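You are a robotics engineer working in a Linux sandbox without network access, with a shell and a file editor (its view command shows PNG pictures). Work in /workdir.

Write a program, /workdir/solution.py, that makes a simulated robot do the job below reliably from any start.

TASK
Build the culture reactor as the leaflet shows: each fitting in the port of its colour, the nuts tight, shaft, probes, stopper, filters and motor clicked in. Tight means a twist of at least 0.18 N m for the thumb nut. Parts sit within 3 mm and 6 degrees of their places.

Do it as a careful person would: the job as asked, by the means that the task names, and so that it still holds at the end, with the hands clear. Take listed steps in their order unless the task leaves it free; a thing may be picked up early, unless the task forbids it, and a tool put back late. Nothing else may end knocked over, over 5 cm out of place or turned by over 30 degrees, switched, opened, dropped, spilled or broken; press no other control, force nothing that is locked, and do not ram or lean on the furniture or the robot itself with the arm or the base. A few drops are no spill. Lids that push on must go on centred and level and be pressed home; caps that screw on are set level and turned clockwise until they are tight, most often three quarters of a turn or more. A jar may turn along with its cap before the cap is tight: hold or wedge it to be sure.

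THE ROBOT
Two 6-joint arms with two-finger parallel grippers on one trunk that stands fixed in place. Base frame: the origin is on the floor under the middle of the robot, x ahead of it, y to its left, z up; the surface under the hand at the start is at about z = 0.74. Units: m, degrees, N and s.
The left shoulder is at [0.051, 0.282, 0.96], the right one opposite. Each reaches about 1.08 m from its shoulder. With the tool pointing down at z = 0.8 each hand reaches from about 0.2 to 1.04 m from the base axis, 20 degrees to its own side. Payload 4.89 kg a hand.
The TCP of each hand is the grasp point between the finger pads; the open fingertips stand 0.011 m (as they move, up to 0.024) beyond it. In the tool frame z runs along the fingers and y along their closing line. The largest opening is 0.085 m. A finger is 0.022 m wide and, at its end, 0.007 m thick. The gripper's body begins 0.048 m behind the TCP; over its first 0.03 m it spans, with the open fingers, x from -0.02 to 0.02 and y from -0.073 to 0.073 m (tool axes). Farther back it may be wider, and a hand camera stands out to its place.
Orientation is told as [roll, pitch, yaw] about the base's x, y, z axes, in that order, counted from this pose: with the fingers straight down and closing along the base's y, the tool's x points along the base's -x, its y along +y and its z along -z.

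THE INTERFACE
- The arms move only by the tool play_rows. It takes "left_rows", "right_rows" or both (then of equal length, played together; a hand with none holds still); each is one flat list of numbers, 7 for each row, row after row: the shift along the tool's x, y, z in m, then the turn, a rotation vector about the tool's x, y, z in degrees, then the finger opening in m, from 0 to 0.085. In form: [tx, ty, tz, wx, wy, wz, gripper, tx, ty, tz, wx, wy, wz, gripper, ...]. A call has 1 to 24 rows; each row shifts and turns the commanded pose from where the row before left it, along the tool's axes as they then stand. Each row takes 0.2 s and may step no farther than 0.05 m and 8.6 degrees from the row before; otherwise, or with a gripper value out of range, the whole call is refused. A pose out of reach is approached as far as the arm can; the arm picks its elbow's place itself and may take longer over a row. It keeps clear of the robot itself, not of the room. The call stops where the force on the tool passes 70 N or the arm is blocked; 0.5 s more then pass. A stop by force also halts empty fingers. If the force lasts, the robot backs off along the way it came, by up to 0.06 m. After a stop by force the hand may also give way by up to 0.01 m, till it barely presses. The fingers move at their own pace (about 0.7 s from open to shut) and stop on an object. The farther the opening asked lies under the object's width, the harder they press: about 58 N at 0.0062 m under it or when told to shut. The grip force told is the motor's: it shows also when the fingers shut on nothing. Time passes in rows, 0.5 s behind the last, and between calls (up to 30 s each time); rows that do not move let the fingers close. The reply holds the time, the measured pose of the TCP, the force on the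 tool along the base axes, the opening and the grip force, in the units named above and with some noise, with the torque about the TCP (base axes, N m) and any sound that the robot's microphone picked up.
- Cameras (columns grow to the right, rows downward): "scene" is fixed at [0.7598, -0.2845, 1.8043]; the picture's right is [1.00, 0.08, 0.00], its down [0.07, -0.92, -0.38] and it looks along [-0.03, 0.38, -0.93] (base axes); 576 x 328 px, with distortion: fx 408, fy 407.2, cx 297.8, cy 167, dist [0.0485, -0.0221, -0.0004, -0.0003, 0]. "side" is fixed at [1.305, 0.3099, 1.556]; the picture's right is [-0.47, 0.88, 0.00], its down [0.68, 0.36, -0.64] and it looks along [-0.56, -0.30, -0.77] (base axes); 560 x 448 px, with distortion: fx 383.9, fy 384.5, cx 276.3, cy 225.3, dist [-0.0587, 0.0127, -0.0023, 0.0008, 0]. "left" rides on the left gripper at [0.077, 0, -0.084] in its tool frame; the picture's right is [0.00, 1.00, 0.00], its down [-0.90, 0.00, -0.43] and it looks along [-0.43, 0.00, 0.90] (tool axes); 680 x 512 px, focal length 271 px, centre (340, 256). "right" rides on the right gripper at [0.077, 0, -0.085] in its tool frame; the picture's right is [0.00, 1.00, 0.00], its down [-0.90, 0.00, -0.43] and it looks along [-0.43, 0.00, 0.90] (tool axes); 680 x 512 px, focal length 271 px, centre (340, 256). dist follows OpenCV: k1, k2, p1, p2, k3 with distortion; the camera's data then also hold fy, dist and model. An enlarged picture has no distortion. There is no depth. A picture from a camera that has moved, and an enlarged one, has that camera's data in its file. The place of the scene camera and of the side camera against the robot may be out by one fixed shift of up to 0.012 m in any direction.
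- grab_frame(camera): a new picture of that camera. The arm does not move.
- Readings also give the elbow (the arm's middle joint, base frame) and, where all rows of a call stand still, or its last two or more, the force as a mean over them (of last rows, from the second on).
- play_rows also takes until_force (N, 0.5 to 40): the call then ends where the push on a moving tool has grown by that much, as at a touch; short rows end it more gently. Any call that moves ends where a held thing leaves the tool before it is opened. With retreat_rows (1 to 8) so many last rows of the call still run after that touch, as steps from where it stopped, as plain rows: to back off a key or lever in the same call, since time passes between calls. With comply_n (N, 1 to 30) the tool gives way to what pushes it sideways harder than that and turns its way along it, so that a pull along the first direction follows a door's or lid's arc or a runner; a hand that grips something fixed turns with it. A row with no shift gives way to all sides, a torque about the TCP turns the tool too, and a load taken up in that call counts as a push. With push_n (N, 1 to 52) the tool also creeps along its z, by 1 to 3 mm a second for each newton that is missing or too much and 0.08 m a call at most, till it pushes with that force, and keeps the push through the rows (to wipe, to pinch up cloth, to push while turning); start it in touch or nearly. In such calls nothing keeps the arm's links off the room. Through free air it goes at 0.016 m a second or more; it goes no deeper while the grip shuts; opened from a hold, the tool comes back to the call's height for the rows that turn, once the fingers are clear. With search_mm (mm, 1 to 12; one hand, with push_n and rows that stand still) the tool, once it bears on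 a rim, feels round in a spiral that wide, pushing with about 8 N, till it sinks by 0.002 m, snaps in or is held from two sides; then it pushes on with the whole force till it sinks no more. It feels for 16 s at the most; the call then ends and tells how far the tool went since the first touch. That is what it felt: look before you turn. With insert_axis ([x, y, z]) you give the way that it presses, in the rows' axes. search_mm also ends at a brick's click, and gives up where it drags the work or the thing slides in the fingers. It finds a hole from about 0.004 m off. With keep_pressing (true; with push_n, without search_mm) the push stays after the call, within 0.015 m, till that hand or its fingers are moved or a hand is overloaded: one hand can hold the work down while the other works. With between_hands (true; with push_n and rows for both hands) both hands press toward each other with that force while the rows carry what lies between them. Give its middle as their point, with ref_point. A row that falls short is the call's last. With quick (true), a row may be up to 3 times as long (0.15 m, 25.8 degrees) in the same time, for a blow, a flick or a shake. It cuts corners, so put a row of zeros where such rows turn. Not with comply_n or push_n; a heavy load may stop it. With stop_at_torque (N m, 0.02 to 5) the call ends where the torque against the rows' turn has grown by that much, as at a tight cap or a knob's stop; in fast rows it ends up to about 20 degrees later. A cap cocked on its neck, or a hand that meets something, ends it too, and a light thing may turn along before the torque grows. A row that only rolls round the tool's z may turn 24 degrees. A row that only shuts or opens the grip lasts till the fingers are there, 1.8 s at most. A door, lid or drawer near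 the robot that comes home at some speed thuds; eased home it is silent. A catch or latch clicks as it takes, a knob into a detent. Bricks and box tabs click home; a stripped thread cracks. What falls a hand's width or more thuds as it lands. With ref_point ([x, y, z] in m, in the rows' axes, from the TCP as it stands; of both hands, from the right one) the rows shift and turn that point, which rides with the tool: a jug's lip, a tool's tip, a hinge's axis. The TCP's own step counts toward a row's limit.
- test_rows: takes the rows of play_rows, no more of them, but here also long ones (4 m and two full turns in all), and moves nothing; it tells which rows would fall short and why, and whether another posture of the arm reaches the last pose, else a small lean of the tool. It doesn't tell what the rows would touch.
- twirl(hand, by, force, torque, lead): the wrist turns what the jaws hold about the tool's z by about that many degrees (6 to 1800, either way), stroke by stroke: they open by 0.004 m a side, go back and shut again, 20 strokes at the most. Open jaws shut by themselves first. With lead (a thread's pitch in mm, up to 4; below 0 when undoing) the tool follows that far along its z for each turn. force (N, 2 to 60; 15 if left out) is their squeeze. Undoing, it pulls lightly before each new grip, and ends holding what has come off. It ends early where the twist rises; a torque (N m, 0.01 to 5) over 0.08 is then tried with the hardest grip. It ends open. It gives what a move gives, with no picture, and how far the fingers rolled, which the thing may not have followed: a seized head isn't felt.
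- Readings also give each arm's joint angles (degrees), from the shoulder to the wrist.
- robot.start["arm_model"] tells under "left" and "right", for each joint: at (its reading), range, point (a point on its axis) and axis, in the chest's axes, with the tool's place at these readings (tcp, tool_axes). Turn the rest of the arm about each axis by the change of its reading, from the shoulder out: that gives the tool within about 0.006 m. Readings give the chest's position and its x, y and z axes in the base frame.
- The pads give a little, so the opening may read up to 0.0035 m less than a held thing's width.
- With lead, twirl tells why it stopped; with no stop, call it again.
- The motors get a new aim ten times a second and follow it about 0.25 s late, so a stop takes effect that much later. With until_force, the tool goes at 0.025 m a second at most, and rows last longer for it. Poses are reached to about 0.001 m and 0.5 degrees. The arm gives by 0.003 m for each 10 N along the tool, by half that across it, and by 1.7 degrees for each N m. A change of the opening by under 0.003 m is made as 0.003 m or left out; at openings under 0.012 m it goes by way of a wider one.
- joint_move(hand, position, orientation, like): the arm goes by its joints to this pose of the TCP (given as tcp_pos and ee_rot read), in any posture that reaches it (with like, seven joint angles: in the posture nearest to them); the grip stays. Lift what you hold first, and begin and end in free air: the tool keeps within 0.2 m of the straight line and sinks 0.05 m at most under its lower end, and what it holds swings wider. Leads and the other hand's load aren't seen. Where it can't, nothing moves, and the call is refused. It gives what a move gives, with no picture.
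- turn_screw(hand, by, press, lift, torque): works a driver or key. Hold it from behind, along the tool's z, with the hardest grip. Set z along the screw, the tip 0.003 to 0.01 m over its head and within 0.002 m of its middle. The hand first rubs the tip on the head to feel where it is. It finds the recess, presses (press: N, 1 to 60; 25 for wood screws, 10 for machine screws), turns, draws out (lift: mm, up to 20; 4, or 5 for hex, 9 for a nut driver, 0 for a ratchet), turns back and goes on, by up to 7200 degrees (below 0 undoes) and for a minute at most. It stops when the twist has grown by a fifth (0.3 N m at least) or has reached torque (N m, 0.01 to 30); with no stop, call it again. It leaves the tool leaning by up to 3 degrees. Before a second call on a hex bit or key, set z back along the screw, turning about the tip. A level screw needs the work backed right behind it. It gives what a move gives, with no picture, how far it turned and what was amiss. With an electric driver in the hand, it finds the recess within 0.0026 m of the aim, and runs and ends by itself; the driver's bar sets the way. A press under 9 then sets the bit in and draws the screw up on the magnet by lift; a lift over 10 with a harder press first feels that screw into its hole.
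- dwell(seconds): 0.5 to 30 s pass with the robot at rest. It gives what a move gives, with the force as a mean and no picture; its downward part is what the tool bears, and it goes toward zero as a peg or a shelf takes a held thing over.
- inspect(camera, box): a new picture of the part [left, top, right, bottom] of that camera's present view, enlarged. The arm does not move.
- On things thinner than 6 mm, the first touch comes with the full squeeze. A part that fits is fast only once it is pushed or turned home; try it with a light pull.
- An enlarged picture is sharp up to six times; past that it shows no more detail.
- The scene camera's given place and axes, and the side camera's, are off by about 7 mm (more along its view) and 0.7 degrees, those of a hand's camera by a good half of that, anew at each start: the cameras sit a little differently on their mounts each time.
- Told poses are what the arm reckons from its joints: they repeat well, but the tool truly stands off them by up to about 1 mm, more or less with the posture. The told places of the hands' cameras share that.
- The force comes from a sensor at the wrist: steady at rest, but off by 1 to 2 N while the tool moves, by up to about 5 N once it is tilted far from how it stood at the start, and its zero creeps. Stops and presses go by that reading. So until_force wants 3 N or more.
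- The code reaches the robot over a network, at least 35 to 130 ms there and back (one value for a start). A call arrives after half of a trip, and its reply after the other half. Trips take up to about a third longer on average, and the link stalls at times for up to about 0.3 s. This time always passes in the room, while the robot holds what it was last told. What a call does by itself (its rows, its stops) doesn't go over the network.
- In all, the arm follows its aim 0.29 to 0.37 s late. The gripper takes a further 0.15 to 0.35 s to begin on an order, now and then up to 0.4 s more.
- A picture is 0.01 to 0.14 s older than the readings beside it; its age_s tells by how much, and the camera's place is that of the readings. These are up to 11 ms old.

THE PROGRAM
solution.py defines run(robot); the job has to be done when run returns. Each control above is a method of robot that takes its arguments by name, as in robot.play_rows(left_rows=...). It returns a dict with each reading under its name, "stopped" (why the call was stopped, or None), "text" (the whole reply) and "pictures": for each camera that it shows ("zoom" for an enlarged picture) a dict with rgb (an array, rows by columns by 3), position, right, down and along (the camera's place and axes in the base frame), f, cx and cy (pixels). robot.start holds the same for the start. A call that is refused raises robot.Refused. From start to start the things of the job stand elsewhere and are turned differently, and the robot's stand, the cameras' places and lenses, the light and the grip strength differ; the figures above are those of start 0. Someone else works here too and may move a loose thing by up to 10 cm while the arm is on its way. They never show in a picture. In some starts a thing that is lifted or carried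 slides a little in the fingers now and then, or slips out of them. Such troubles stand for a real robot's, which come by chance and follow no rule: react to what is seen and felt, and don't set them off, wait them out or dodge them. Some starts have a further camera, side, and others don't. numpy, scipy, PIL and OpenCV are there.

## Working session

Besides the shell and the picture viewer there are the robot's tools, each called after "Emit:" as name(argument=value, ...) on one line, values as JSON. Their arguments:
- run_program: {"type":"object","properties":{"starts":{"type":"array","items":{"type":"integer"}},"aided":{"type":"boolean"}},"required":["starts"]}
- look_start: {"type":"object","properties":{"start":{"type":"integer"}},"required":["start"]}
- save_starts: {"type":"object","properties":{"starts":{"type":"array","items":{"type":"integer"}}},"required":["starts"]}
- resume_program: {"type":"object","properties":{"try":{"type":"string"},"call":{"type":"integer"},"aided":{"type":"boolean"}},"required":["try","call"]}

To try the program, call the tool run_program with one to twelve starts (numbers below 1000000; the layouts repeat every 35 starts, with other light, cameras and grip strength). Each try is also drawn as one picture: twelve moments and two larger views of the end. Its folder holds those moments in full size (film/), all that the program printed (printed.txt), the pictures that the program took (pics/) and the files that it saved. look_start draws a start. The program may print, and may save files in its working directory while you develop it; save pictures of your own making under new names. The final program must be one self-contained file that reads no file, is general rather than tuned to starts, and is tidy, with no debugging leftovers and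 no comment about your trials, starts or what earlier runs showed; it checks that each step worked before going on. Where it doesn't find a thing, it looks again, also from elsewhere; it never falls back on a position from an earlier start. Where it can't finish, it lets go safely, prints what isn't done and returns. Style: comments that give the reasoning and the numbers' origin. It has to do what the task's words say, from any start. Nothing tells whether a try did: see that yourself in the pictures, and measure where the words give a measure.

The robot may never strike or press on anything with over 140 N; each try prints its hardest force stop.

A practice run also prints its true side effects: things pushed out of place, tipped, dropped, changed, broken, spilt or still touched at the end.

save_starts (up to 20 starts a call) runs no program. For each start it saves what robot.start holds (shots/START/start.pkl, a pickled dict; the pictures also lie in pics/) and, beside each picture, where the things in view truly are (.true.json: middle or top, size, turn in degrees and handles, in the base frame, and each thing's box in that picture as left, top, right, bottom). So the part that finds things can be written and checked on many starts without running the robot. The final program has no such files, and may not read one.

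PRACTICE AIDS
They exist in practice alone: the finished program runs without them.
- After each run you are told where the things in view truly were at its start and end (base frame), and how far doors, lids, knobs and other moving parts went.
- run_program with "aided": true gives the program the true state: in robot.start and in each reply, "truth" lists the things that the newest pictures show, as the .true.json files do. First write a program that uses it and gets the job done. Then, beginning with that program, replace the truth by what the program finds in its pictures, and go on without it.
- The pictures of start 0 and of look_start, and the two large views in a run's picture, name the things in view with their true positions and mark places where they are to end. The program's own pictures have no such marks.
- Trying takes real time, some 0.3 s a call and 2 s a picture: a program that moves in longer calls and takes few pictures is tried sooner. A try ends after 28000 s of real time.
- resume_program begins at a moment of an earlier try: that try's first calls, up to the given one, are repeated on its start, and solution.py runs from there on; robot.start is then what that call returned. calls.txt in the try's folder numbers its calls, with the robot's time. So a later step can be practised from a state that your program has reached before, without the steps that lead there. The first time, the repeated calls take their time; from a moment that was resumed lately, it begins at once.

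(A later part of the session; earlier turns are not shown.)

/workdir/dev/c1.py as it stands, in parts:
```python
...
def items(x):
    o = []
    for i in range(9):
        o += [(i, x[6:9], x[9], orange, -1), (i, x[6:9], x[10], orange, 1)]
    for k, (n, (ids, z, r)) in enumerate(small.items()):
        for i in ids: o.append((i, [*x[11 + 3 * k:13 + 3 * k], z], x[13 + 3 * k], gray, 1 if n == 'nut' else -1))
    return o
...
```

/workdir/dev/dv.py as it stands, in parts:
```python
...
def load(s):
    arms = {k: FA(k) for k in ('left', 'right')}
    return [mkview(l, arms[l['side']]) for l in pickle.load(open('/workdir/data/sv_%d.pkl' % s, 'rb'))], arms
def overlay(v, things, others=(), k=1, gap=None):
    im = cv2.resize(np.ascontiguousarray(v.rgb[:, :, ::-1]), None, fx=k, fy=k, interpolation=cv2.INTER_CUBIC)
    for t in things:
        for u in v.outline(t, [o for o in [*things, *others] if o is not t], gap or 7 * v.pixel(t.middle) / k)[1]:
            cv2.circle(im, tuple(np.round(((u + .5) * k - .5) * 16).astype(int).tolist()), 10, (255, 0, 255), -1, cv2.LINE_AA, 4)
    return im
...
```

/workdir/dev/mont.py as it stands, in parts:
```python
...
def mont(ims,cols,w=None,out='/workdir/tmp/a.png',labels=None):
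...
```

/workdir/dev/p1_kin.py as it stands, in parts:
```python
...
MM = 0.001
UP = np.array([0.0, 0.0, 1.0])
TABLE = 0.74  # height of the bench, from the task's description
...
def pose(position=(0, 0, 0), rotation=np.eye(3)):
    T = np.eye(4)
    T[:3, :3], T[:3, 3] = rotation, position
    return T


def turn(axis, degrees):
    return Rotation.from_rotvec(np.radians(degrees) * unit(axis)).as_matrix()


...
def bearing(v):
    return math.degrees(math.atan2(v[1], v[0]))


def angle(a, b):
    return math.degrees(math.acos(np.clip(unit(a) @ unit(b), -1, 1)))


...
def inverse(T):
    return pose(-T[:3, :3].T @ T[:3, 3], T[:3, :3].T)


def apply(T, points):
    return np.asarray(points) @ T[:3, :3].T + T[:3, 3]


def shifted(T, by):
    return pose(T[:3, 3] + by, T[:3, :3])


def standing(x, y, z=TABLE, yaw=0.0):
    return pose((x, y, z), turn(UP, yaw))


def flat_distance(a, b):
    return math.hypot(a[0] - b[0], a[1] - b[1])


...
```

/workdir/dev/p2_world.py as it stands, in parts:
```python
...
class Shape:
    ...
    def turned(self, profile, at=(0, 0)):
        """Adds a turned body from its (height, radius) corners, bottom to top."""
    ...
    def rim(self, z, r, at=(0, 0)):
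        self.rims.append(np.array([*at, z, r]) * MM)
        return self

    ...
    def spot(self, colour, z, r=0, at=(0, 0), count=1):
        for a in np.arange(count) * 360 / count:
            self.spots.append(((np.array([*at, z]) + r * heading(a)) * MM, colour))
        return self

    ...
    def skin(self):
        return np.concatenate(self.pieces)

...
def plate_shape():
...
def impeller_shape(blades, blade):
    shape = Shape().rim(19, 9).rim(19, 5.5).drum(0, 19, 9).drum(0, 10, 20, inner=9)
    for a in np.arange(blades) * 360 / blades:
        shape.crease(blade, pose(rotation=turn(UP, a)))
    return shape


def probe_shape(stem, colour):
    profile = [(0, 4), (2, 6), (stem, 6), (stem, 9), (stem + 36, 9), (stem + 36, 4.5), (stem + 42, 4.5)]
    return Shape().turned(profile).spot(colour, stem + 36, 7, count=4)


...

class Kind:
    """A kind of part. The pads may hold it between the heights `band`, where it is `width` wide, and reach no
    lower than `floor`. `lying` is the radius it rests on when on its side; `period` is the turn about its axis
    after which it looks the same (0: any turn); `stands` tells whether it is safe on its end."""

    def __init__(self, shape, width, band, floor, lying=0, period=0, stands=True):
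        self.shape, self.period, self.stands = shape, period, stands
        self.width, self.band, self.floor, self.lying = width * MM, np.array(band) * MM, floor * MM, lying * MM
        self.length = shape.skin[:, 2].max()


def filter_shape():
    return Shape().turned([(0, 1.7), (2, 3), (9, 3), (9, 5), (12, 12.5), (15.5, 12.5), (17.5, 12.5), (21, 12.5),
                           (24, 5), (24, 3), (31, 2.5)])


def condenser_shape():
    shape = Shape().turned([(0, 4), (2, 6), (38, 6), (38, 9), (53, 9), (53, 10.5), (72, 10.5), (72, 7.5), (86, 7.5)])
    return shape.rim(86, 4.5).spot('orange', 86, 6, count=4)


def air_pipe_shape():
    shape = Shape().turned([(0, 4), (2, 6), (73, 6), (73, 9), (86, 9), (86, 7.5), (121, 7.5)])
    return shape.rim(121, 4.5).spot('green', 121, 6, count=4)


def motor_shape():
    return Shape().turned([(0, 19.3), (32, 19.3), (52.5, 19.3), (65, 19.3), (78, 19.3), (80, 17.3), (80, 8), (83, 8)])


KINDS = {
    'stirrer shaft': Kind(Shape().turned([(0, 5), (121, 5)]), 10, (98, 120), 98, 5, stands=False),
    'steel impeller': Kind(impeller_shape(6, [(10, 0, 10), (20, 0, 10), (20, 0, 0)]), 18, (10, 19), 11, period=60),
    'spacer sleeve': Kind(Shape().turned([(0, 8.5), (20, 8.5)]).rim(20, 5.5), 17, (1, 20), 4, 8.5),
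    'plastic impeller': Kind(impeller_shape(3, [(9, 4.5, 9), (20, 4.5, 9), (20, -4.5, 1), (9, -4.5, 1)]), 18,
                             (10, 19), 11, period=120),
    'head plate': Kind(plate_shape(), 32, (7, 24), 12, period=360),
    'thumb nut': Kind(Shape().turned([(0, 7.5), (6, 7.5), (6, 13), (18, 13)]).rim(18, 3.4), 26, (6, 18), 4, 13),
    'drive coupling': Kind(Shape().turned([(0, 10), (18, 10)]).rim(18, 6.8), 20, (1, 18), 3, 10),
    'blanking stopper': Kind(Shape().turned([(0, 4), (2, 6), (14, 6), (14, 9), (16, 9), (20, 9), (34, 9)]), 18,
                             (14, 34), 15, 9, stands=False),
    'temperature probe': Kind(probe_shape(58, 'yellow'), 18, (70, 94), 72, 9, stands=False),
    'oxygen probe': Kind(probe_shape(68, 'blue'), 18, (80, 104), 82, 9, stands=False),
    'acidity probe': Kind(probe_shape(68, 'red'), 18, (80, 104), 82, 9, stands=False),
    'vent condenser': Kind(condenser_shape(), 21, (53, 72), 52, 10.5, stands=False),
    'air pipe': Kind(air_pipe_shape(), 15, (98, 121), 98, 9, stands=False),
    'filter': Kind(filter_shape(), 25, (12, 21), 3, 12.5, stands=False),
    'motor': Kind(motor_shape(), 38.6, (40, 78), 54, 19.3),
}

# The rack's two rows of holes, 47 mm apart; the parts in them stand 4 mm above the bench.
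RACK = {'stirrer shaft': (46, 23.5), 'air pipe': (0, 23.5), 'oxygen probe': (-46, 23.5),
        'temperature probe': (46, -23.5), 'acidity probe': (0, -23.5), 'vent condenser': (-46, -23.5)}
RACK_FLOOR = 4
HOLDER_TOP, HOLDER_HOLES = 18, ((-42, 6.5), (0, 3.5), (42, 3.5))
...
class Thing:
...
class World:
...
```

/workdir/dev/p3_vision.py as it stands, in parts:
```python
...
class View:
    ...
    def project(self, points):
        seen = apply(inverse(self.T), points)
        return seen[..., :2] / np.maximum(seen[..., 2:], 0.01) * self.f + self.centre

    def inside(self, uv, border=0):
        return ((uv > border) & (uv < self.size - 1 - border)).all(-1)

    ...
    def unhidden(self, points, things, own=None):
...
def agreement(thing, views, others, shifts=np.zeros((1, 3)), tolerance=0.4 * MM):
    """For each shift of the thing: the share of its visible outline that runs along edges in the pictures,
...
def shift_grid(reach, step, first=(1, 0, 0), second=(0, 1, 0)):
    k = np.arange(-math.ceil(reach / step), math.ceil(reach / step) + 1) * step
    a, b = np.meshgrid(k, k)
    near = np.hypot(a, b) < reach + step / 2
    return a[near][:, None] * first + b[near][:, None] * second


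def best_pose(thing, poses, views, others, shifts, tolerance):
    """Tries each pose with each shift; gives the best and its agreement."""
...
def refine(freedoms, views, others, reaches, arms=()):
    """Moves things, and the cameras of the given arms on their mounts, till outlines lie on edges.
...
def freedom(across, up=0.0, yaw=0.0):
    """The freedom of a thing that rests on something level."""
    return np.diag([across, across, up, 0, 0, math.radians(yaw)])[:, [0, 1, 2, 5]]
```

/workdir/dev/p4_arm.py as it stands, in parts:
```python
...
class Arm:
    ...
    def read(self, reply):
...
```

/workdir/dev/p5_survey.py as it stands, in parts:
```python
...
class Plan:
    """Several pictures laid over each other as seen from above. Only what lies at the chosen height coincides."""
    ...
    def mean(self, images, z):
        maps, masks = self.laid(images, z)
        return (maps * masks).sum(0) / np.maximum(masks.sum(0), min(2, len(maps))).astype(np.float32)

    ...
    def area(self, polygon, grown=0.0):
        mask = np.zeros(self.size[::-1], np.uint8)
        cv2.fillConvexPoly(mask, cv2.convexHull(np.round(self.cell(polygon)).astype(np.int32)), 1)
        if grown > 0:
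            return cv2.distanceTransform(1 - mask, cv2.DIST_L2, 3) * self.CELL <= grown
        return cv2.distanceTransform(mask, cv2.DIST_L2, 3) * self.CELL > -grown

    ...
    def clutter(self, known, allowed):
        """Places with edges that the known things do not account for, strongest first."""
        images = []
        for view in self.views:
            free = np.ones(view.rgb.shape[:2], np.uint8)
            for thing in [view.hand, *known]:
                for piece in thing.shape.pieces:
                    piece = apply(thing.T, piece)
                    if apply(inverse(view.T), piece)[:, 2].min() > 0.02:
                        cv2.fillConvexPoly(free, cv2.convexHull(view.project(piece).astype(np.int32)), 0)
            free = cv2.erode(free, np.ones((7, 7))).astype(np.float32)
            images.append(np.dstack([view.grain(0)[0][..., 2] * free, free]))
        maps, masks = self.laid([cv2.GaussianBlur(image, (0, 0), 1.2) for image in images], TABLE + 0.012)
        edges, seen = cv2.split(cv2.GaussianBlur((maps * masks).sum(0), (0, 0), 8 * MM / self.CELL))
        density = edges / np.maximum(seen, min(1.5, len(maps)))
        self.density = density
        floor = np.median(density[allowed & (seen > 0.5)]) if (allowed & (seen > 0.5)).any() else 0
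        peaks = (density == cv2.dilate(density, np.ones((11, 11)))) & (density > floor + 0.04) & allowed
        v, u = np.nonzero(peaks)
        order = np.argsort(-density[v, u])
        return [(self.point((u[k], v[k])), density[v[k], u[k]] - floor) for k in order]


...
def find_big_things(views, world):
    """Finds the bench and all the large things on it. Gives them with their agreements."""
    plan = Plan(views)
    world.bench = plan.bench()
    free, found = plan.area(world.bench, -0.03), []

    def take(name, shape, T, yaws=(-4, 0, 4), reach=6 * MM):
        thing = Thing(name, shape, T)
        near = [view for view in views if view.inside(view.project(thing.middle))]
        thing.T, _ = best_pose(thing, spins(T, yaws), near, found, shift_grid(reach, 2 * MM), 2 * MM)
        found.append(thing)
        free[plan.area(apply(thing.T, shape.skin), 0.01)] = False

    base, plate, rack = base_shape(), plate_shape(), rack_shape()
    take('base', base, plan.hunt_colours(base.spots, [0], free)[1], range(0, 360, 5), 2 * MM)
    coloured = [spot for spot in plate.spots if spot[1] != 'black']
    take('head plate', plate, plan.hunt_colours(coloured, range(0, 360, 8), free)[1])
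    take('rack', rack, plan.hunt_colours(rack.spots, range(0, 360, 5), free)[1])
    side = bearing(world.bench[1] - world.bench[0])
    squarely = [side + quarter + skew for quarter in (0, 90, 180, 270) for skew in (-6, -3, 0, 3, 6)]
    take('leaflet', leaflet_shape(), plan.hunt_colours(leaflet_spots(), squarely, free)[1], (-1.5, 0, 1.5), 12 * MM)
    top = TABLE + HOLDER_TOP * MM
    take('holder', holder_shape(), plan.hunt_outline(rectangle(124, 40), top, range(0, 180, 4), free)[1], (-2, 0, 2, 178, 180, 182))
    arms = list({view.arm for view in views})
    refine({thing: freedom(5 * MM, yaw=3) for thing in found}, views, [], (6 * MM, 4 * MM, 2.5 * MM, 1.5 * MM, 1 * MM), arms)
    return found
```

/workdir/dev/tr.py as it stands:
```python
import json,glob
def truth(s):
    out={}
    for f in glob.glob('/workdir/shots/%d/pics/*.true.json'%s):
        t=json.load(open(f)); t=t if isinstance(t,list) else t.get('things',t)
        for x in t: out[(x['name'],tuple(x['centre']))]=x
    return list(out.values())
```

```bash
cd /workdir; cat dev/t3.py dev/mont.py dev/last.sh; ls runs; ls shots | head -50; python -c "
import sys; sys.path.insert(0,'dev')
from tr import truth
for x in truth(9): print(x)
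"
```

```text
from dv import *
import c2
cv2.setNumThreads(1)
def oldviews(name, cal):
    log = pickle.load(open('/workdir/tmp/%s.pkl' % name, 'rb')); a = FA('left'); c = np.load('/workdir/tmp/%s.npy' % cal)
    a.camera_fix = pose(c[:3], Rotation.from_rotvec(c[3:]).as_matrix()); V = []
    for l in log:
        a.at = pose(l['p'], l['R']); a.opening = l.get('o', .085); V.append(View(l['pic'], a))
    return log, V
def lying(k, P, d):
    R = turn(UP, d) @ turn((0, 1, 0), 90)
    return pose(np.array([P[0], P[1], TABLE + k.lying]) - R[:, 2] * k.length / 2, R)
if __name__ == '__main__':
    ims = []
    log, V = oldviews('survey', 'cal0'); log5, V5 = oldviews('e5', 'cal7')
    for name, idx, L, W in [('thumb nut', (13, 14), log, V), ('plastic impeller', (15, 16), log, V), ('spacer sleeve', (18, 19), log, V), ('steel impeller', (20, 21), log, V), ('drive coupling', (24, 25), log, V), ('head plate', (31, 32), log, V), ('motor', (0, 1), log5, V5), ('filter', (3, 4), log5, V5), ('blanking stopper', (9, 10), log5, V5)]:
        k = KINDS[name]; P = L[idx[0]]['P']; vs = [W[i] for i in idx]
        poses = [lying(k, P, d) for d in range(0, 360, 10)] if L is log5 else [standing(P[0], P[1], yaw=y) for y in range(0, k.period or 1, 8)]
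        t = Thing(name, k.shape, poses[0]); t.T, sc = best_pose(t, poses, vs, [], shift_grid(.016, .001), .001)
        refine({t: freedom(.003, .001, 5)}, vs, [], (.0015, .001, .0005, .0003))
        print(name, round(sc, 2), np.round(t.T[:3, 3], 4), np.round(agreement(t, vs, [])[0], 2), np.round(agreement(t, vs, [], tolerance=.0002)[0], 2))
        for v in vs:
            im = overlay(v, [t], k=2, gap=t.shape.ball[1] / 14); c = v.project(t.middle) * 2; h = int(t.shape.ball[1] / v.pixel(t.middle) * 2.3)
            ims.append(cv2.getRectSubPix((255 * (im / 255) ** .75).astype(np.uint8), (2 * h, 2 * h), tuple(c)))
    mont(ims, 6, 335)
import sys,cv2,numpy as np
def mont(ims,cols,w=None,out='/workdir/tmp/a.png',labels=None):
    ims=[cv2.imread(i) if isinstance(i,str) else i for i in ims]
    w=w or ims[0].shape[1]; h=int(ims[0].shape[0]*w/ims[0].shape[1])
    o=[]
    for k,i in enumerate(ims):
        s=min(w/i.shape[1],h/i.shape[0]); j=cv2.resize(i,(int(i.shape[1]*s),int(i.shape[0]*s)),interpolation=cv2.INTER_AREA if s<1 else cv2.INTER_CUBIC)
        c=np.zeros((h,w,3),np.uint8); c[:j.shape[0],:j.shape[1]]=j
        if labels: cv2.putText(c,str(labels[k]),(4,16),0,0.5,(0,255,255),1,cv2.LINE_AA)
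        o.append(c)
    while len(o)%cols: o.append(np.zeros((h,w,3),np.uint8))
    cv2.imwrite(out,np.vstack([np.hstack(o[r:r+cols]) for r in range(0,len(o),cols)]))
if __name__=='__main__':
    fs=sys.argv[3:]
    mont(fs,int(sys.argv[1]),int(sys.argv[2]),labels=[f.split('/')[-1][:-4] for f in fs])
#!/bin/bash
d=$(ls -d /workdir/runs/* | tail -1); echo $d; tail -1 $d/calls.txt
003_start7
004_start0
005_start0
006_start7
007_start7
008_start7
009_start0
009_start1
009_start13
009_start16
009_start22
009_start31
009_start4
009_start9
010_start0
012_start1
012_start13
012_start22
012_start26
012_start4
012_start9
0
1
10
11
12
13
14
15
16
17
18
19
2
20
21
22
23
24
25
26
27
28
29
3
30
31
32
33
34
35
4
5
6
7
8
9
{'name': 'reactor base', 'centre': [0.723, 0.031, 0.806], 'size': [0.17, 0.18, 0.132], 'yaw': -96.0, 'tilt': 0, 'foot_top_z': [0.74, 0.872], 'box': [6, 166, 236, 351]}
{'name': 'steel impeller', 'centre': [0.88, -0.056, 0.75], 'size': [0.04, 0.035, 0.019], 'yaw': 124.0, 'tilt': 0, 'foot_top_z': [0.74, 0.759], 'box': [127, 322, 157, 341]}
{'name': 'spacer sleeve', 'centre': [0.923, 0.146, 0.75], 'size': [0.017, 0.017, 0.02], 'yaw': 170.0, 'tilt': 0, 'foot_top_z': [0.74, 0.76], 'box': [263, 343, 276, 360]}
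{'name': 'plastic impeller', 'centre': [0.729, 0.197, 0.75], 'size': [0.033, 0.038, 0.019], 'yaw': 74.0, 'tilt': 0, 'foot_top_z': [0.74, 0.759], 'box': [277, 230, 304, 253]}
{'name': 'drive coupling', 'centre': [0.464, 0.107, 0.749], 'size': [0.02, 0.019, 0.018], 'yaw': 46.0, 'tilt': 0, 'foot_top_z': [0.74, 0.758], 'box': [172, 0, 188, 5]}
{'name': 'head plate', 'centre': [1.065, 0.13, 0.752], 'size': [0.149, 0.15, 0.024], 'yaw': -128.0, 'tilt': 0, 'foot_top_z': [0.74, 0.764], 'box': [241, 367, 320, 426]}
{'name': 'air pipe', 'centre': [0.517, -0.119, 0.804], 'size': [0.018, 0.018, 0.121], 'yaw': 156.0, 'tilt': 0, 'foot_top_z': [0.744, 0.865]}
{'name': 'vent condenser', 'centre': [0.579, -0.093, 0.787], 'size': [0.021, 0.021, 0.086], 'yaw': 156.0, 'tilt': 0, 'foot_top_z': [0.744, 0.83]}
{'name': 'stirrer shaft', 'centre': [0.475, -0.101, 0.804], 'size': [0.01, 0.01, 0.121], 'yaw': 156.0, 'tilt': 0, 'foot_top_z': [0.744, 0.865]}
{'name': 'thumb nut', 'centre': [0.876, 0.189, 0.749], 'size': [0.026, 0.026, 0.018], 'yaw': 64.0, 'tilt': 0, 'foot_top_z': [0.74, 0.758], 'box': [284, 322, 301, 339]}
{'name': 'thumb nut', 'centre': [0.632, 0.17, 0.749], 'size': [0.026, 0.026, 0.018], 'yaw': -54.0, 'tilt': 0, 'foot_top_z': [0.74, 0.758], 'box': [249, 160, 274, 184]}
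{'name': 'thumb nut', 'centre': [0.801, 0.258, 0.749], 'size': [0.026, 0.026, 0.018], 'yaw': -82.0, 'tilt': 0, 'foot_top_z': [0.74, 0.758], 'box': [326, 281, 345, 300]}
{'name': 'acidity probe', 'centre': [0.536, -0.075, 0.799], 'size': [0.018, 0.018, 0.11], 'yaw': 156.0, 'tilt': 0, 'foot_top_z': [0.744, 0.854]}
{'name': 'oxygen probe', 'centre': [0.559, -0.137, 0.799], 'size': [0.018, 0.018, 0.11], 'yaw': 156.0, 'tilt': 0, 'foot_top_z': [0.744, 0.854]}
{'name': 'temperature probe', 'centre': [0.494, -0.057, 0.794], 'size': [0.018, 0.018, 0.1], 'yaw': 156.0, 'tilt': 0, 'foot_top_z': [0.744, 0.844]}
{'name': 'blanking stopper', 'centre': [0.332, 0.08, 0.749], 'size': [0.018, 0.018, 0.034], 'yaw': 15.0, 'tilt': 90, 'foot_top_z': [0.74, 0.758]}
```

View /workdir/start0/pics/000_scene.png

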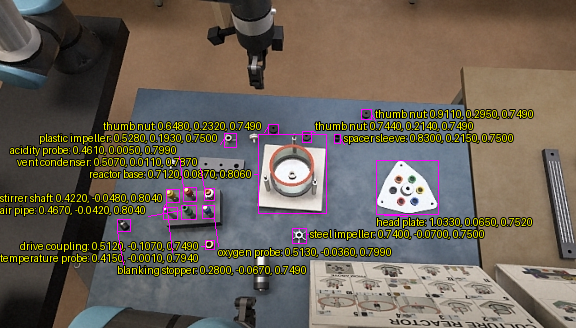

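```bash
cd /workdir/dev; python - <<'E'
import re
s=open('p2_world.py').read()
s=s.replace("""'spacer sleeve': Kind(Shape().turned([(0, 8.5), (20, 8.5)]).rim(20, 5.5), 17, (1, 20), 4, 8.5),""","""'spacer sleeve': Kind(Shape().turned([(0, 8.5), (20, 8.5)]).rim(20, 7), 17, (1, 20), 4),""")
s=s.replace("[(9, 4.5, 9), (20, 4.5, 9), (20, -4.5, 1), (9, -4.5, 1)]","[(9, -4.5, 9), (20, -4.5, 9), (20, 4.5, 1), (9, 4.5, 1)]")
open('p2_world.py','w').write(s)
E
python - <<'E'
import sys; sys.path.insert(0,'/workdir/dev')
from dv import *
V,arms=load(9)
T=truth(9)
ims=[]
for n in ('steel impeller','spacer sleeve','plastic impeller','drive coupling','thumb nut','blanking stopper'):
    x=[t for t in T if t['name']==n][0]; P=np.array(x['centre'])
    vs=[v for v in V if v.inside(v.project(P),20)]
    print(n,len(vs))
    for v in (vs*3)[:6]:
        ims.append(cv2.getRectSubPix(np.ascontiguousarray(v.rgb[:,:,::-1]),(70,70),tuple(v.project(P))))
mont(ims,12,140)
E
```

```text
steel impeller 4
spacer sleeve 4
plastic impeller 2
drive coupling 6
thumb nut 4
blanking stopper 3
```

View /workdir/tmp/a.png

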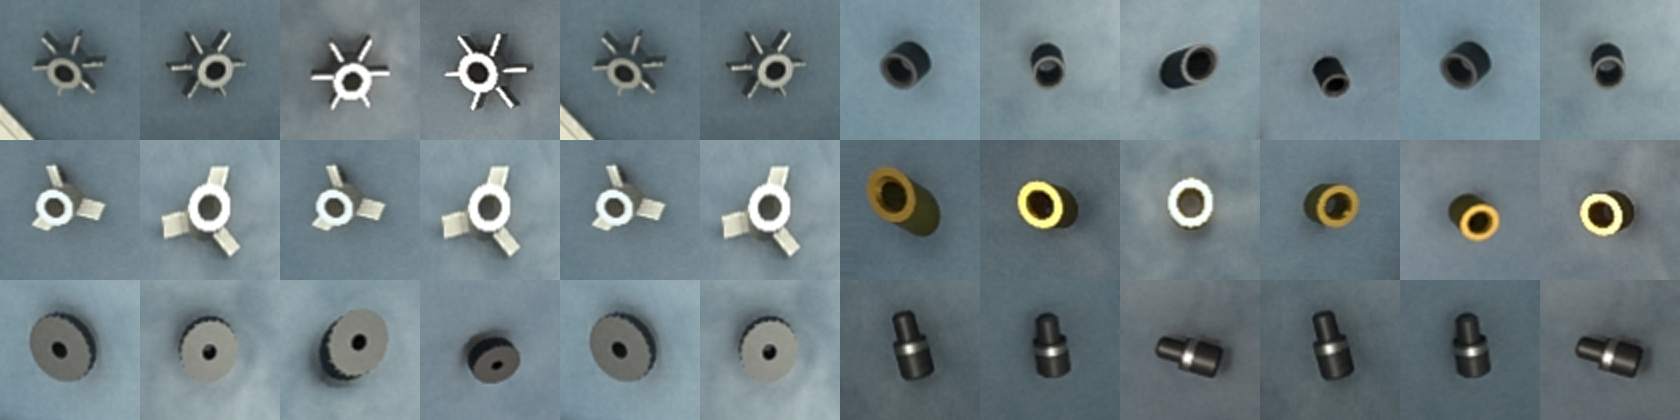

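```bash
cd /workdir/dev; python - <<'E'
s=open('p2_world.py').read()
a=s.index('class Kind:'); b=s.index('def filter_shape')
s=s[:a]+'''class Kind:
    """A kind of part. The pads may hold it between the heights `band`, where it is `width` wide, and reach no
    lower than `floor`. `period` is the turn about its axis after which it looks the same (0: any turn);
    `tilt` is that of its axis as the kit is laid out."""

    def __init__(self, shape, width, band, floor, period=0, tilt=0, count=1):
        self.shape, self.period, self.tilt, self.count = shape, period, tilt, count
        self.width, self.band, self.floor = width * MM, np.array(band) * MM, floor * MM
        self.length = shape.skin[:, 2].max()

    @functools.cached_property
    def rests(self):
        """The poses in which it stays on a level top, with its middle over the origin: on each side of its
        profile's hull that it would have to be tipped off by 10 degrees or more."""
        drums = np.array(self.shape.drums)
        weights = (drums[:, 3] - drums[:, 2]) * drums[:, 4] ** 2
        centre = np.array([0, np.average(drums[:, 2:4].mean(1), weights=weights)])
        corners = np.array([(side * r, z) for _, _, *ends, r, _ in drums for z in ends for side in (1, -1)])
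        hull, poses = ConvexHull(corners), []
        for ends, (across, along, offset) in zip(hull.simplices, hull.equations):
            height = -(centre[1] * along + offset)
            spread = (corners[ends] - centre) @ (along, -across)
            if across > -1e-6 and min(spread.max(), -spread.min()) > height * math.tan(math.radians(10)):
                R = turn((0, 1, 0), math.degrees(math.atan2(across, -along)))
                poses.append(pose((-R[0, 2] * self.length / 2, 0, -offset), R))
        return poses


'''+s[b:]
a=s.index('KINDS = {'); b=s.index("# The rack's two rows")
s=s[:a]+'''KINDS = {
    'stirrer shaft': Kind(Shape().turned([(0, 5), (121, 5)]), 10, (98, 120), 98),
    'steel impeller': Kind(impeller_shape(6, [(10, 0, 10), (20, 0, 10), (20, 0, 0)]), 18, (10, 19), 11, period=60),
    'spacer sleeve': Kind(Shape().turned([(0, 8.5), (20, 8.5)]).rim(20, 7), 17, (1, 20), 4),
    'plastic impeller': Kind(impeller_shape(3, [(9, -4.5, 9), (20, -4.5, 9), (20, 4.5, 1), (9, 4.5, 1)]), 18,
                             (10, 19), 11, period=120),
    'head plate': Kind(plate_shape(), 32, (7, 24), 12, period=360),
    'thumb nut': Kind(Shape().turned([(0, 7.5), (6, 7.5), (6, 13), (18, 13)]).rim(18, 3.4), 26, (6, 18), 4, count=3),
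    'drive coupling': Kind(Shape().turned([(0, 10), (18, 10)]).rim(18, 6.8), 20, (1, 18), 3),
    'blanking stopper': Kind(stopper_shape(), 18, (14, 33), 15, tilt=90),
    'temperature probe': Kind(probe_shape(58, 'yellow'), 18, (70, 94), 72),
    'oxygen probe': Kind(probe_shape(68, 'blue'), 18, (80, 104), 82),
    'acidity probe': Kind(probe_shape(68, 'red'), 18, (80, 104), 82),
    'vent condenser': Kind(condenser_shape(), 21, (53, 72), 52),
    'air pipe': Kind(air_pipe_shape(), 15, (98, 121), 98),
    'filter': Kind(filter_shape(), 25, (12, 21), 3, tilt=90, count=2),
    'motor': Kind(motor_shape(), 38.6, (40, 78), 54, tilt=90),
}

'''+s[b:]
s=s.replace('''def condenser_shape():''','''def stopper_shape():
    return Shape().turned([(0, 4), (2, 6), (14, 6), (14, 9), (16, 9), (20, 9), (32.5, 9), (34, 7.5)])


def condenser_shape():''')
open('p2_world.py','w').write(s)

s=open('p5_survey.py').read()
s=s.replace('''            for thing in [view.hand, *known]:
                for piece in thing.shape.pieces:
                    piece = apply(thing.T, piece)
                    if apply(inverse(view.T), piece)[:, 2].min() > 0.02:
                        cv2.fillConvexPoly(free, cv2.convexHull(view.project(piece).astype(np.int32)), 0)
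            free = cv2.erode(free, np.ones((7, 7))).astype(np.float32)
''','''            hand = [apply(view.hand.T, piece) for piece in view.hand.shape.pieces]
            for points in hand + [apply(thing.T, thing.shape.skin) for thing in known]:
                points = points[apply(inverse(view.T), points)[:, 2] > 0.03]
                if len(points):
                    cv2.fillConvexPoly(free, cv2.convexHull(view.project(points).astype(np.int32)), 0)
            free = cv2.erode(free, np.ones((11, 11))).astype(np.float32)
''').replace("        self.density = density\n","")
s=s.replace("(density > floor + 0.04)","(density > floor + 0.12)")
s+='''

def resting_poses(kind, usual=True, step=15):
    """The part's poses on the bench at the origin: as the kit is laid out, or any way it may fall."""
    poses = []
    for rest in kind.rests:
        tilt = angle(rest[:3, 2], UP)
        if not usual or abs(tilt - kind.tilt) < 5:
            period = 360 if 5 < tilt < 175 else kind.period or step
            poses += [standing(0, 0, yaw=yaw) @ rest for yaw in range(0, period, step)]
    return poses


def nearest_views(views, point, others, count):
    """The views that show the point best."""
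    def shows(view):
        return view.inside(view.project(point), 12) and view.unhidden(point[None], others)[0]
    return sorted(filter(shows, views), key=lambda view: angle(view.T[:3, 3] - point, UP))[:count]


def fit_part(name, poses, views, others, reach):
    """The part in the best of the poses, shifted by up to `reach`, and how much speaks for it: the length of
    its outline, times what its agreement has over that of a wrong part on the same spot."""
    thing = Thing(name, KINDS[name].shape, poses[0])
    thing.T, _ = best_pose(thing, poses, views, others, shift_grid(reach, 1.5 * MM), 1.5 * MM)
    refine({thing: freedom(2 * MM, yaw=6)}, views, others, (2 * MM, 1 * MM))
    score, length = agreement(thing, views, others, tolerance=0.6 * MM)
    return thing, (score[0] - 0.3) * math.sqrt(length)


def find_small_parts(views, known, allowed):
    plan = Plan(views)
    trials = []
    for point, strength in plan.clutter(known, allowed(plan)):
        point = np.array([*point, TABLE + 0.012])
        near = nearest_views(views, point, known, 3)
        row = {}
        for name, kind in KINDS.items():
            if name not in RACK and name != 'head plate':
                poses = [shifted(T, point * (1, 1, 0)) for T in resting_poses(kind)]
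                row[name] = fit_part(name, poses, near, known, 0.035 if name == 'motor' else 0.008)
        trials.append((point, strength, len(near), row))
    return trials
'''
s=s.replace('''    top = TABLE + HOLDER_TOP * MM
''','''    top = TABLE + HOLDER_TOP * MM
''').replace('''(6 * MM, 4 * MM, 2.5 * MM, 1.5 * MM, 1 * MM), arms)
    return found''','''(6 * MM, 4 * MM, 2.5 * MM, 1.5 * MM, 1 * MM), arms)
    rack = found[2]
    for name, at in RACK.items():
        found.append(Thing(name, KINDS[name].shape, rack.T @ pose(np.array([*at, RACK_FLOOR]) * MM)))
        found[-1].carrier = rack
    return found''')
open('p5_survey.py','w').write(s)
E
cat > t4.py <<'E'
from dv import *
cv2.setNumThreads(1)
if len(sys.argv) < 2:
    for n, k in KINDS.items(): print(n, [(round(angle(T[:3, 2], UP)), round(T[2, 3] * 1e3, 1)) for T in k.rests])
for s in map(int, sys.argv[1:]):
    V, arms = load(s); w = World(); found = find_big_things(V, w); t0 = time.process_time()
    tr = find_small_parts(V, found, lambda p: p.area(w.bench, -.012)); print(s, 'cpu %.1f' % (time.process_time() - t0)); T = truth(s)
    for p, st, n, row in tr:
        x = min(T, key=lambda x: flat_distance(x['centre'], p)); best = sorted(row.items(), key=lambda kv: -kv[1][1])[:3]
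        print('  ', np.round(p[:2], 3), '%.2f' % st, n, x['name'][:7] if flat_distance(x['centre'], p) < .02 else '-', [(k[:7], round(v[1] * 100)) for k, v in best])
E
python t4.py; python t4.py 9 1
```

```text
stirrer shaft [(90, np.float64(5.0))]
steel impeller [(0, np.float64(-0.0)), (180, np.float64(19.0)), (90, np.float64(20.0))]
spacer sleeve [(0, np.float64(-0.0)), (90, np.float64(8.5)), (180, np.float64(20.0))]
plastic impeller [(0, np.float64(-0.0)), (180, np.float64(19.0)), (90, np.float64(20.0))]
head plate [(0, np.float64(-0.0)), (180, np.float64(24.0))]
thumb nut [(90, np.float64(13.0)), (180, np.float64(18.0)), (47, np.float64(5.5)), (0, np.float64(-0.0))]
drive coupling [(0, np.float64(-0.0)), (90, np.float64(10.0)), (180, np.float64(18.0))]
blanking stopper [(90, np.float64(9.0)), (180, np.float64(34.0)), (0, np.float64(-0.0))]
temperature probe []
oxygen probe [(87, np.float64(5.9))]
acidity probe [(87, np.float64(5.9))]
vent condenser [(85, np.float64(5.8)), (180, np.float64(86.0))]
air pipe [(88, np.float64(5.9))]
filter [(48, np.float64(1.3)), (90, np.float64(12.5)), (135, np.float64(23.7))]
motor [(0, np.float64(-0.0)), (90, np.float64(19.3)), (180, np.float64(83.0))]
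9 cpu 29.8
   [ 0.879 -0.056] 0.73 3 steel i [('steel i', 12), ('spacer ', 9), ('plastic', 8)]
   [ 0.318 -0.062] 0.70 3 - [('filter', 7), ('thumb n', -1), ('drive c', -4)]
   [0.333 0.076] 0.70 3 blankin [('blankin', 5), ('drive c', 0), ('spacer ', -1)]
   [ 0.399 -0.074] 0.67 3 - [('motor', 21), ('filter', 9), ('blankin', 5)]
   [0.465 0.106] 0.67 3 drive c [('drive c', 22), ('spacer ', 19), ('thumb n', 4)]
   [0.726 0.196] 0.62 2 plastic [('plastic', 19), ('spacer ', 15), ('drive c', 10)]
   [ 0.384 -0.122] 0.61 3 - [('motor', 21), ('filter', 1), ('spacer ', -3)]
   [0.921 0.145] 0.59 3 spacer  [('spacer ', 21), ('drive c', 11), ('thumb n', 1)]
   [0.867 0.184] 0.47 3 thumb n [('thumb n', 15), ('drive c', 1), ('spacer ', -1)]
   [ 0.48  -0.134] 0.43 3 - [('motor', 1), ('filter', -2), ('plastic', -5)]
   [0.624 0.169] 0.42 3 thumb n [('thumb n', 18), ('drive c', 1), ('spacer ', 0)]
   [0.792 0.25 ] 0.42 3 thumb n [('thumb n', 13), ('drive c', 0), ('spacer ', -2)]
   [ 0.534 -0.158] 0.41 3 - [('motor', -3), ('filter', -4), ('drive c', -6)]
   [0.63  0.052] 0.30 3 - [('filter', -2), ('thumb n', -4), ('plastic', -8)]
   [ 0.591 -0.14 ] 0.27 3 - [('filter', -1), ('motor', -2), ('thumb n', -3)]
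   [ 0.603 -0.113] 0.26 3 - [('filter', 1), ('blankin', -1), ('motor', -3)]
   [ 0.657 -0.053] 0.23 3 - [('filter', 5), ('drive c', -2), ('thumb n', -3)]
   [0.636 0.103] 0.22 3 - [('filter', -3), ('blankin', -7), ('spacer ', -8)]
   [ 0.726 -0.143] 0.18 3 - [('filter', 1), ('blankin', -1), ('motor', -6)]
   [0.738 0.124] 0.18 3 - [('filter', -1), ('blankin', -5), ('motor', -6)]
   [ 0.621 -0.035] 0.17 3 - [('thumb n', -2), ('drive c', -4), ('filter', -5)]
   [0.525 0.043] 0.17 3 - [('filter', -3), ('motor', -4), ('blankin', -7)]
   [0.399 0.004] 0.16 3 - [('filter', 3), ('spacer ', 0), ('blankin', 0)]
   [ 0.762 -0.068] 0.15 3 - [('filter', 4), ('blankin', -5), ('spacer ', -8)]
   [0.786 0.118] 0.14 3 - [('filter', -7), ('spacer ', -8), ('blankin', -8)]
   [0.468 0.004] 0.13 3 - [('filter', 3), ('motor', 3), ('blankin', -3)]
   [0.51  0.013] 0.12 3 - [('filter', 4), ('motor', -4), ('thumb n', -6)]
   [ 0.543 -0.047] 0.12 3 - [('motor', 1), ('blankin', -4), ('filter', -5)]
1 cpu 36.8
   [ 0.579 -0.056] 0.72 3 - [('filter', 10), ('thumb n', 0), ('blankin', -1)]
   [0.804 0.382] 0.72 2 steel i [('steel i', 16), ('spacer ', 9), ('drive c', 8)]
   [0.63  0.214] 0.71 3 drive c [('drive c', 24), ('spacer ', 20), ('thumb n', 9)]
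   [ 0.54  -0.182] 0.70 3 blankin [('blankin', 11), ('drive c', 2), ('spacer ', 1)]
   [0.75  0.115] 0.70 3 - [('motor', 20), ('filter', 4), ('blankin', 0)]
   [0.606 0.031] 0.69 3 plastic [('plastic', 21), ('spacer ', 15), ('drive c', 10)]
   [ 0.675 -0.236] 0.68 3 - [('filter', 9), ('thumb n', -2), ('spacer ', -6)]
   [0.72  0.064] 0.65 3 - [('motor', 20), ('filter', 5), ('blankin', -1)]
   [0.726 0.229] 0.62 2 spacer  [('spacer ', 19), ('drive c', 13), ('thumb n', 2)]
   [ 0.819 -0.095] 0.53 3 - [('motor', -1), ('filter', -2), ('spacer ', -3)]
   [ 0.837 -0.08 ] 0.53 3 - [('filter', 6), ('motor', -1), ('thumb n', -3)]
   [0.879 0.28 ] 0.53 3 thumb n [('thumb n', 7), ('drive c', 0), ('spacer ', -1)]
   [ 0.792 -0.119] 0.52 3 - [('filter', 4), ('motor', 3), ('thumb n', -4)]
   [0.84  0.253] 0.48 3 thumb n [('thumb n', 15), ('drive c', 3), ('spacer ', 2)]
   [0.621 0.112] 0.46 3 thumb n [('thumb n', 17), ('drive c', 2), ('spacer ', -1)]
   [1.242 0.235] 0.40 2 - [('motor', -6), ('plastic', -7), ('blankin', -10)]
   [1.275 0.265] 0.40 2 - [('motor', -1), ('plastic', -6), ('steel i', -9)]
   [ 1.086 -0.248] 0.32 3 - [('plastic', -8), ('thumb n', -9), ('motor', -10)]
   [ 0.708 -0.083] 0.30 3 - [('motor', 7), ('blankin', -1), ('drive c', -1)]
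   [ 1.146 -0.185] 0.28 2 - [('blankin', -9), ('plastic', -10), ('motor', -10)]
   [ 0.633 -0.068] 0.25 3 - [('thumb n', -4), ('blankin', -4), ('filter', -4)]
   [ 0.984 -0.347] 0.24 3 - [('plastic', -9), ('steel i', -11), ('spacer ', -11)]
   [0.804 0.031] 0.23 3 - [('filter', -3), ('motor', -5), ('spacer ', -8)]
   [ 0.918 -0.413] 0.23 2 - [('plastic', -8), ('steel i', -9), ('spacer ', -10)]
   [1.041 0.088] 0.21 3 - [('filter', -1), ('blankin', -4), ('spacer ', -8)]
   [ 0.873 -0.029] 0.20 3 - [('filter', -4), ('motor', -4), ('thumb n', -7)]
   [ 0.801 -0.533] 0.20 2 - [('drive c', -9), ('spacer ', -9), ('thumb n', -9)]
   [1.197 0.19 ] 0.19 2 - [('plastic', -8), ('thumb n', -10), ('filter', -11)]
   [1.155 0.148] 0.19 2 - [('plastic', -5), ('drive c', -9), ('thumb n', -9)]
   [ 0.729 -0.038] 0.18 3 - [('filter', -3), ('blankin', -8), ('steel i', -9)]
   [0.834 0.1  ] 0.16 3 - [('filter', -1), ('motor', -5), ('blankin', -9)]
   [0.9  0.49] 0.15 1 - [('motor', -4), ('spacer ', -5), ('drive c', -6)]
   [ 0.99  -0.026] 0.15 3 - [('blankin', -3), ('filter', -4), ('plastic', -6)]
   [0.936 0.175] 0.15 3 - [('filter', -1), ('motor', -6), ('blankin', -7)]
   [1.095 0.088] 0.15 3 - [('plastic', -9), ('blankin', -11), ('filter', -12)]
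   [0.864 0.439] 0.15 1 - [('blankin', -5), ('filter', -6), ('motor', -6)]
   [ 0.945 -0.065] 0.14 3 - [('drive c', 5), ('filter', 0), ('spacer ', -2)]
```

```bash
cd /workdir/dev; cat > t5.py <<'E'
from dv import *
cv2.setNumThreads(1)
ims = []
def crop(v, things, others, P, h, k=4):
    im = overlay(v, things, others, k=k); return cv2.getRectSubPix(im, (2 * h * k, 2 * h * k), tuple((v.project(P) + .5) * k))
for s, items in ((9, [('blanking stopper', .333, .076), ('filter', .318, -.062)]), (1, [('thumb nut', .879, .28)])):
    V, arms = load(s); w = World(); found = find_big_things(V, w)
    for name, x, y in items:
        p = np.array([x, y, .752]); near = nearest_views(V, p, found, 3)
        t, g = fit_part(name, [shifted(T, p * (1, 1, 0)) for T in resting_poses(KINDS[name])], near, found, .008); print(name, g, t.middle, bearing(t.T[:, 2]))
        ims += [crop(v, [t], found, p, 35) for v in near]
    r = found[2]
    ims += [crop(v, found, [], r.middle, 130, 2) for v in nearest_views(V, r.middle + UP * .12, [], 3)]
mont(ims, 5, 380)
E
python t5.py
```

```text
blanking stopper 0.04922602122323618 [0.33337773 0.0794203  0.74886924] -136.9260909503791
filter 0.06681042888786619 [ 0.31974993 -0.06240119  0.75231839] 179.46594078191478
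thumb nut 0.07051882727954387 [0.88271938 0.28774671 0.749     ] 0.0
```

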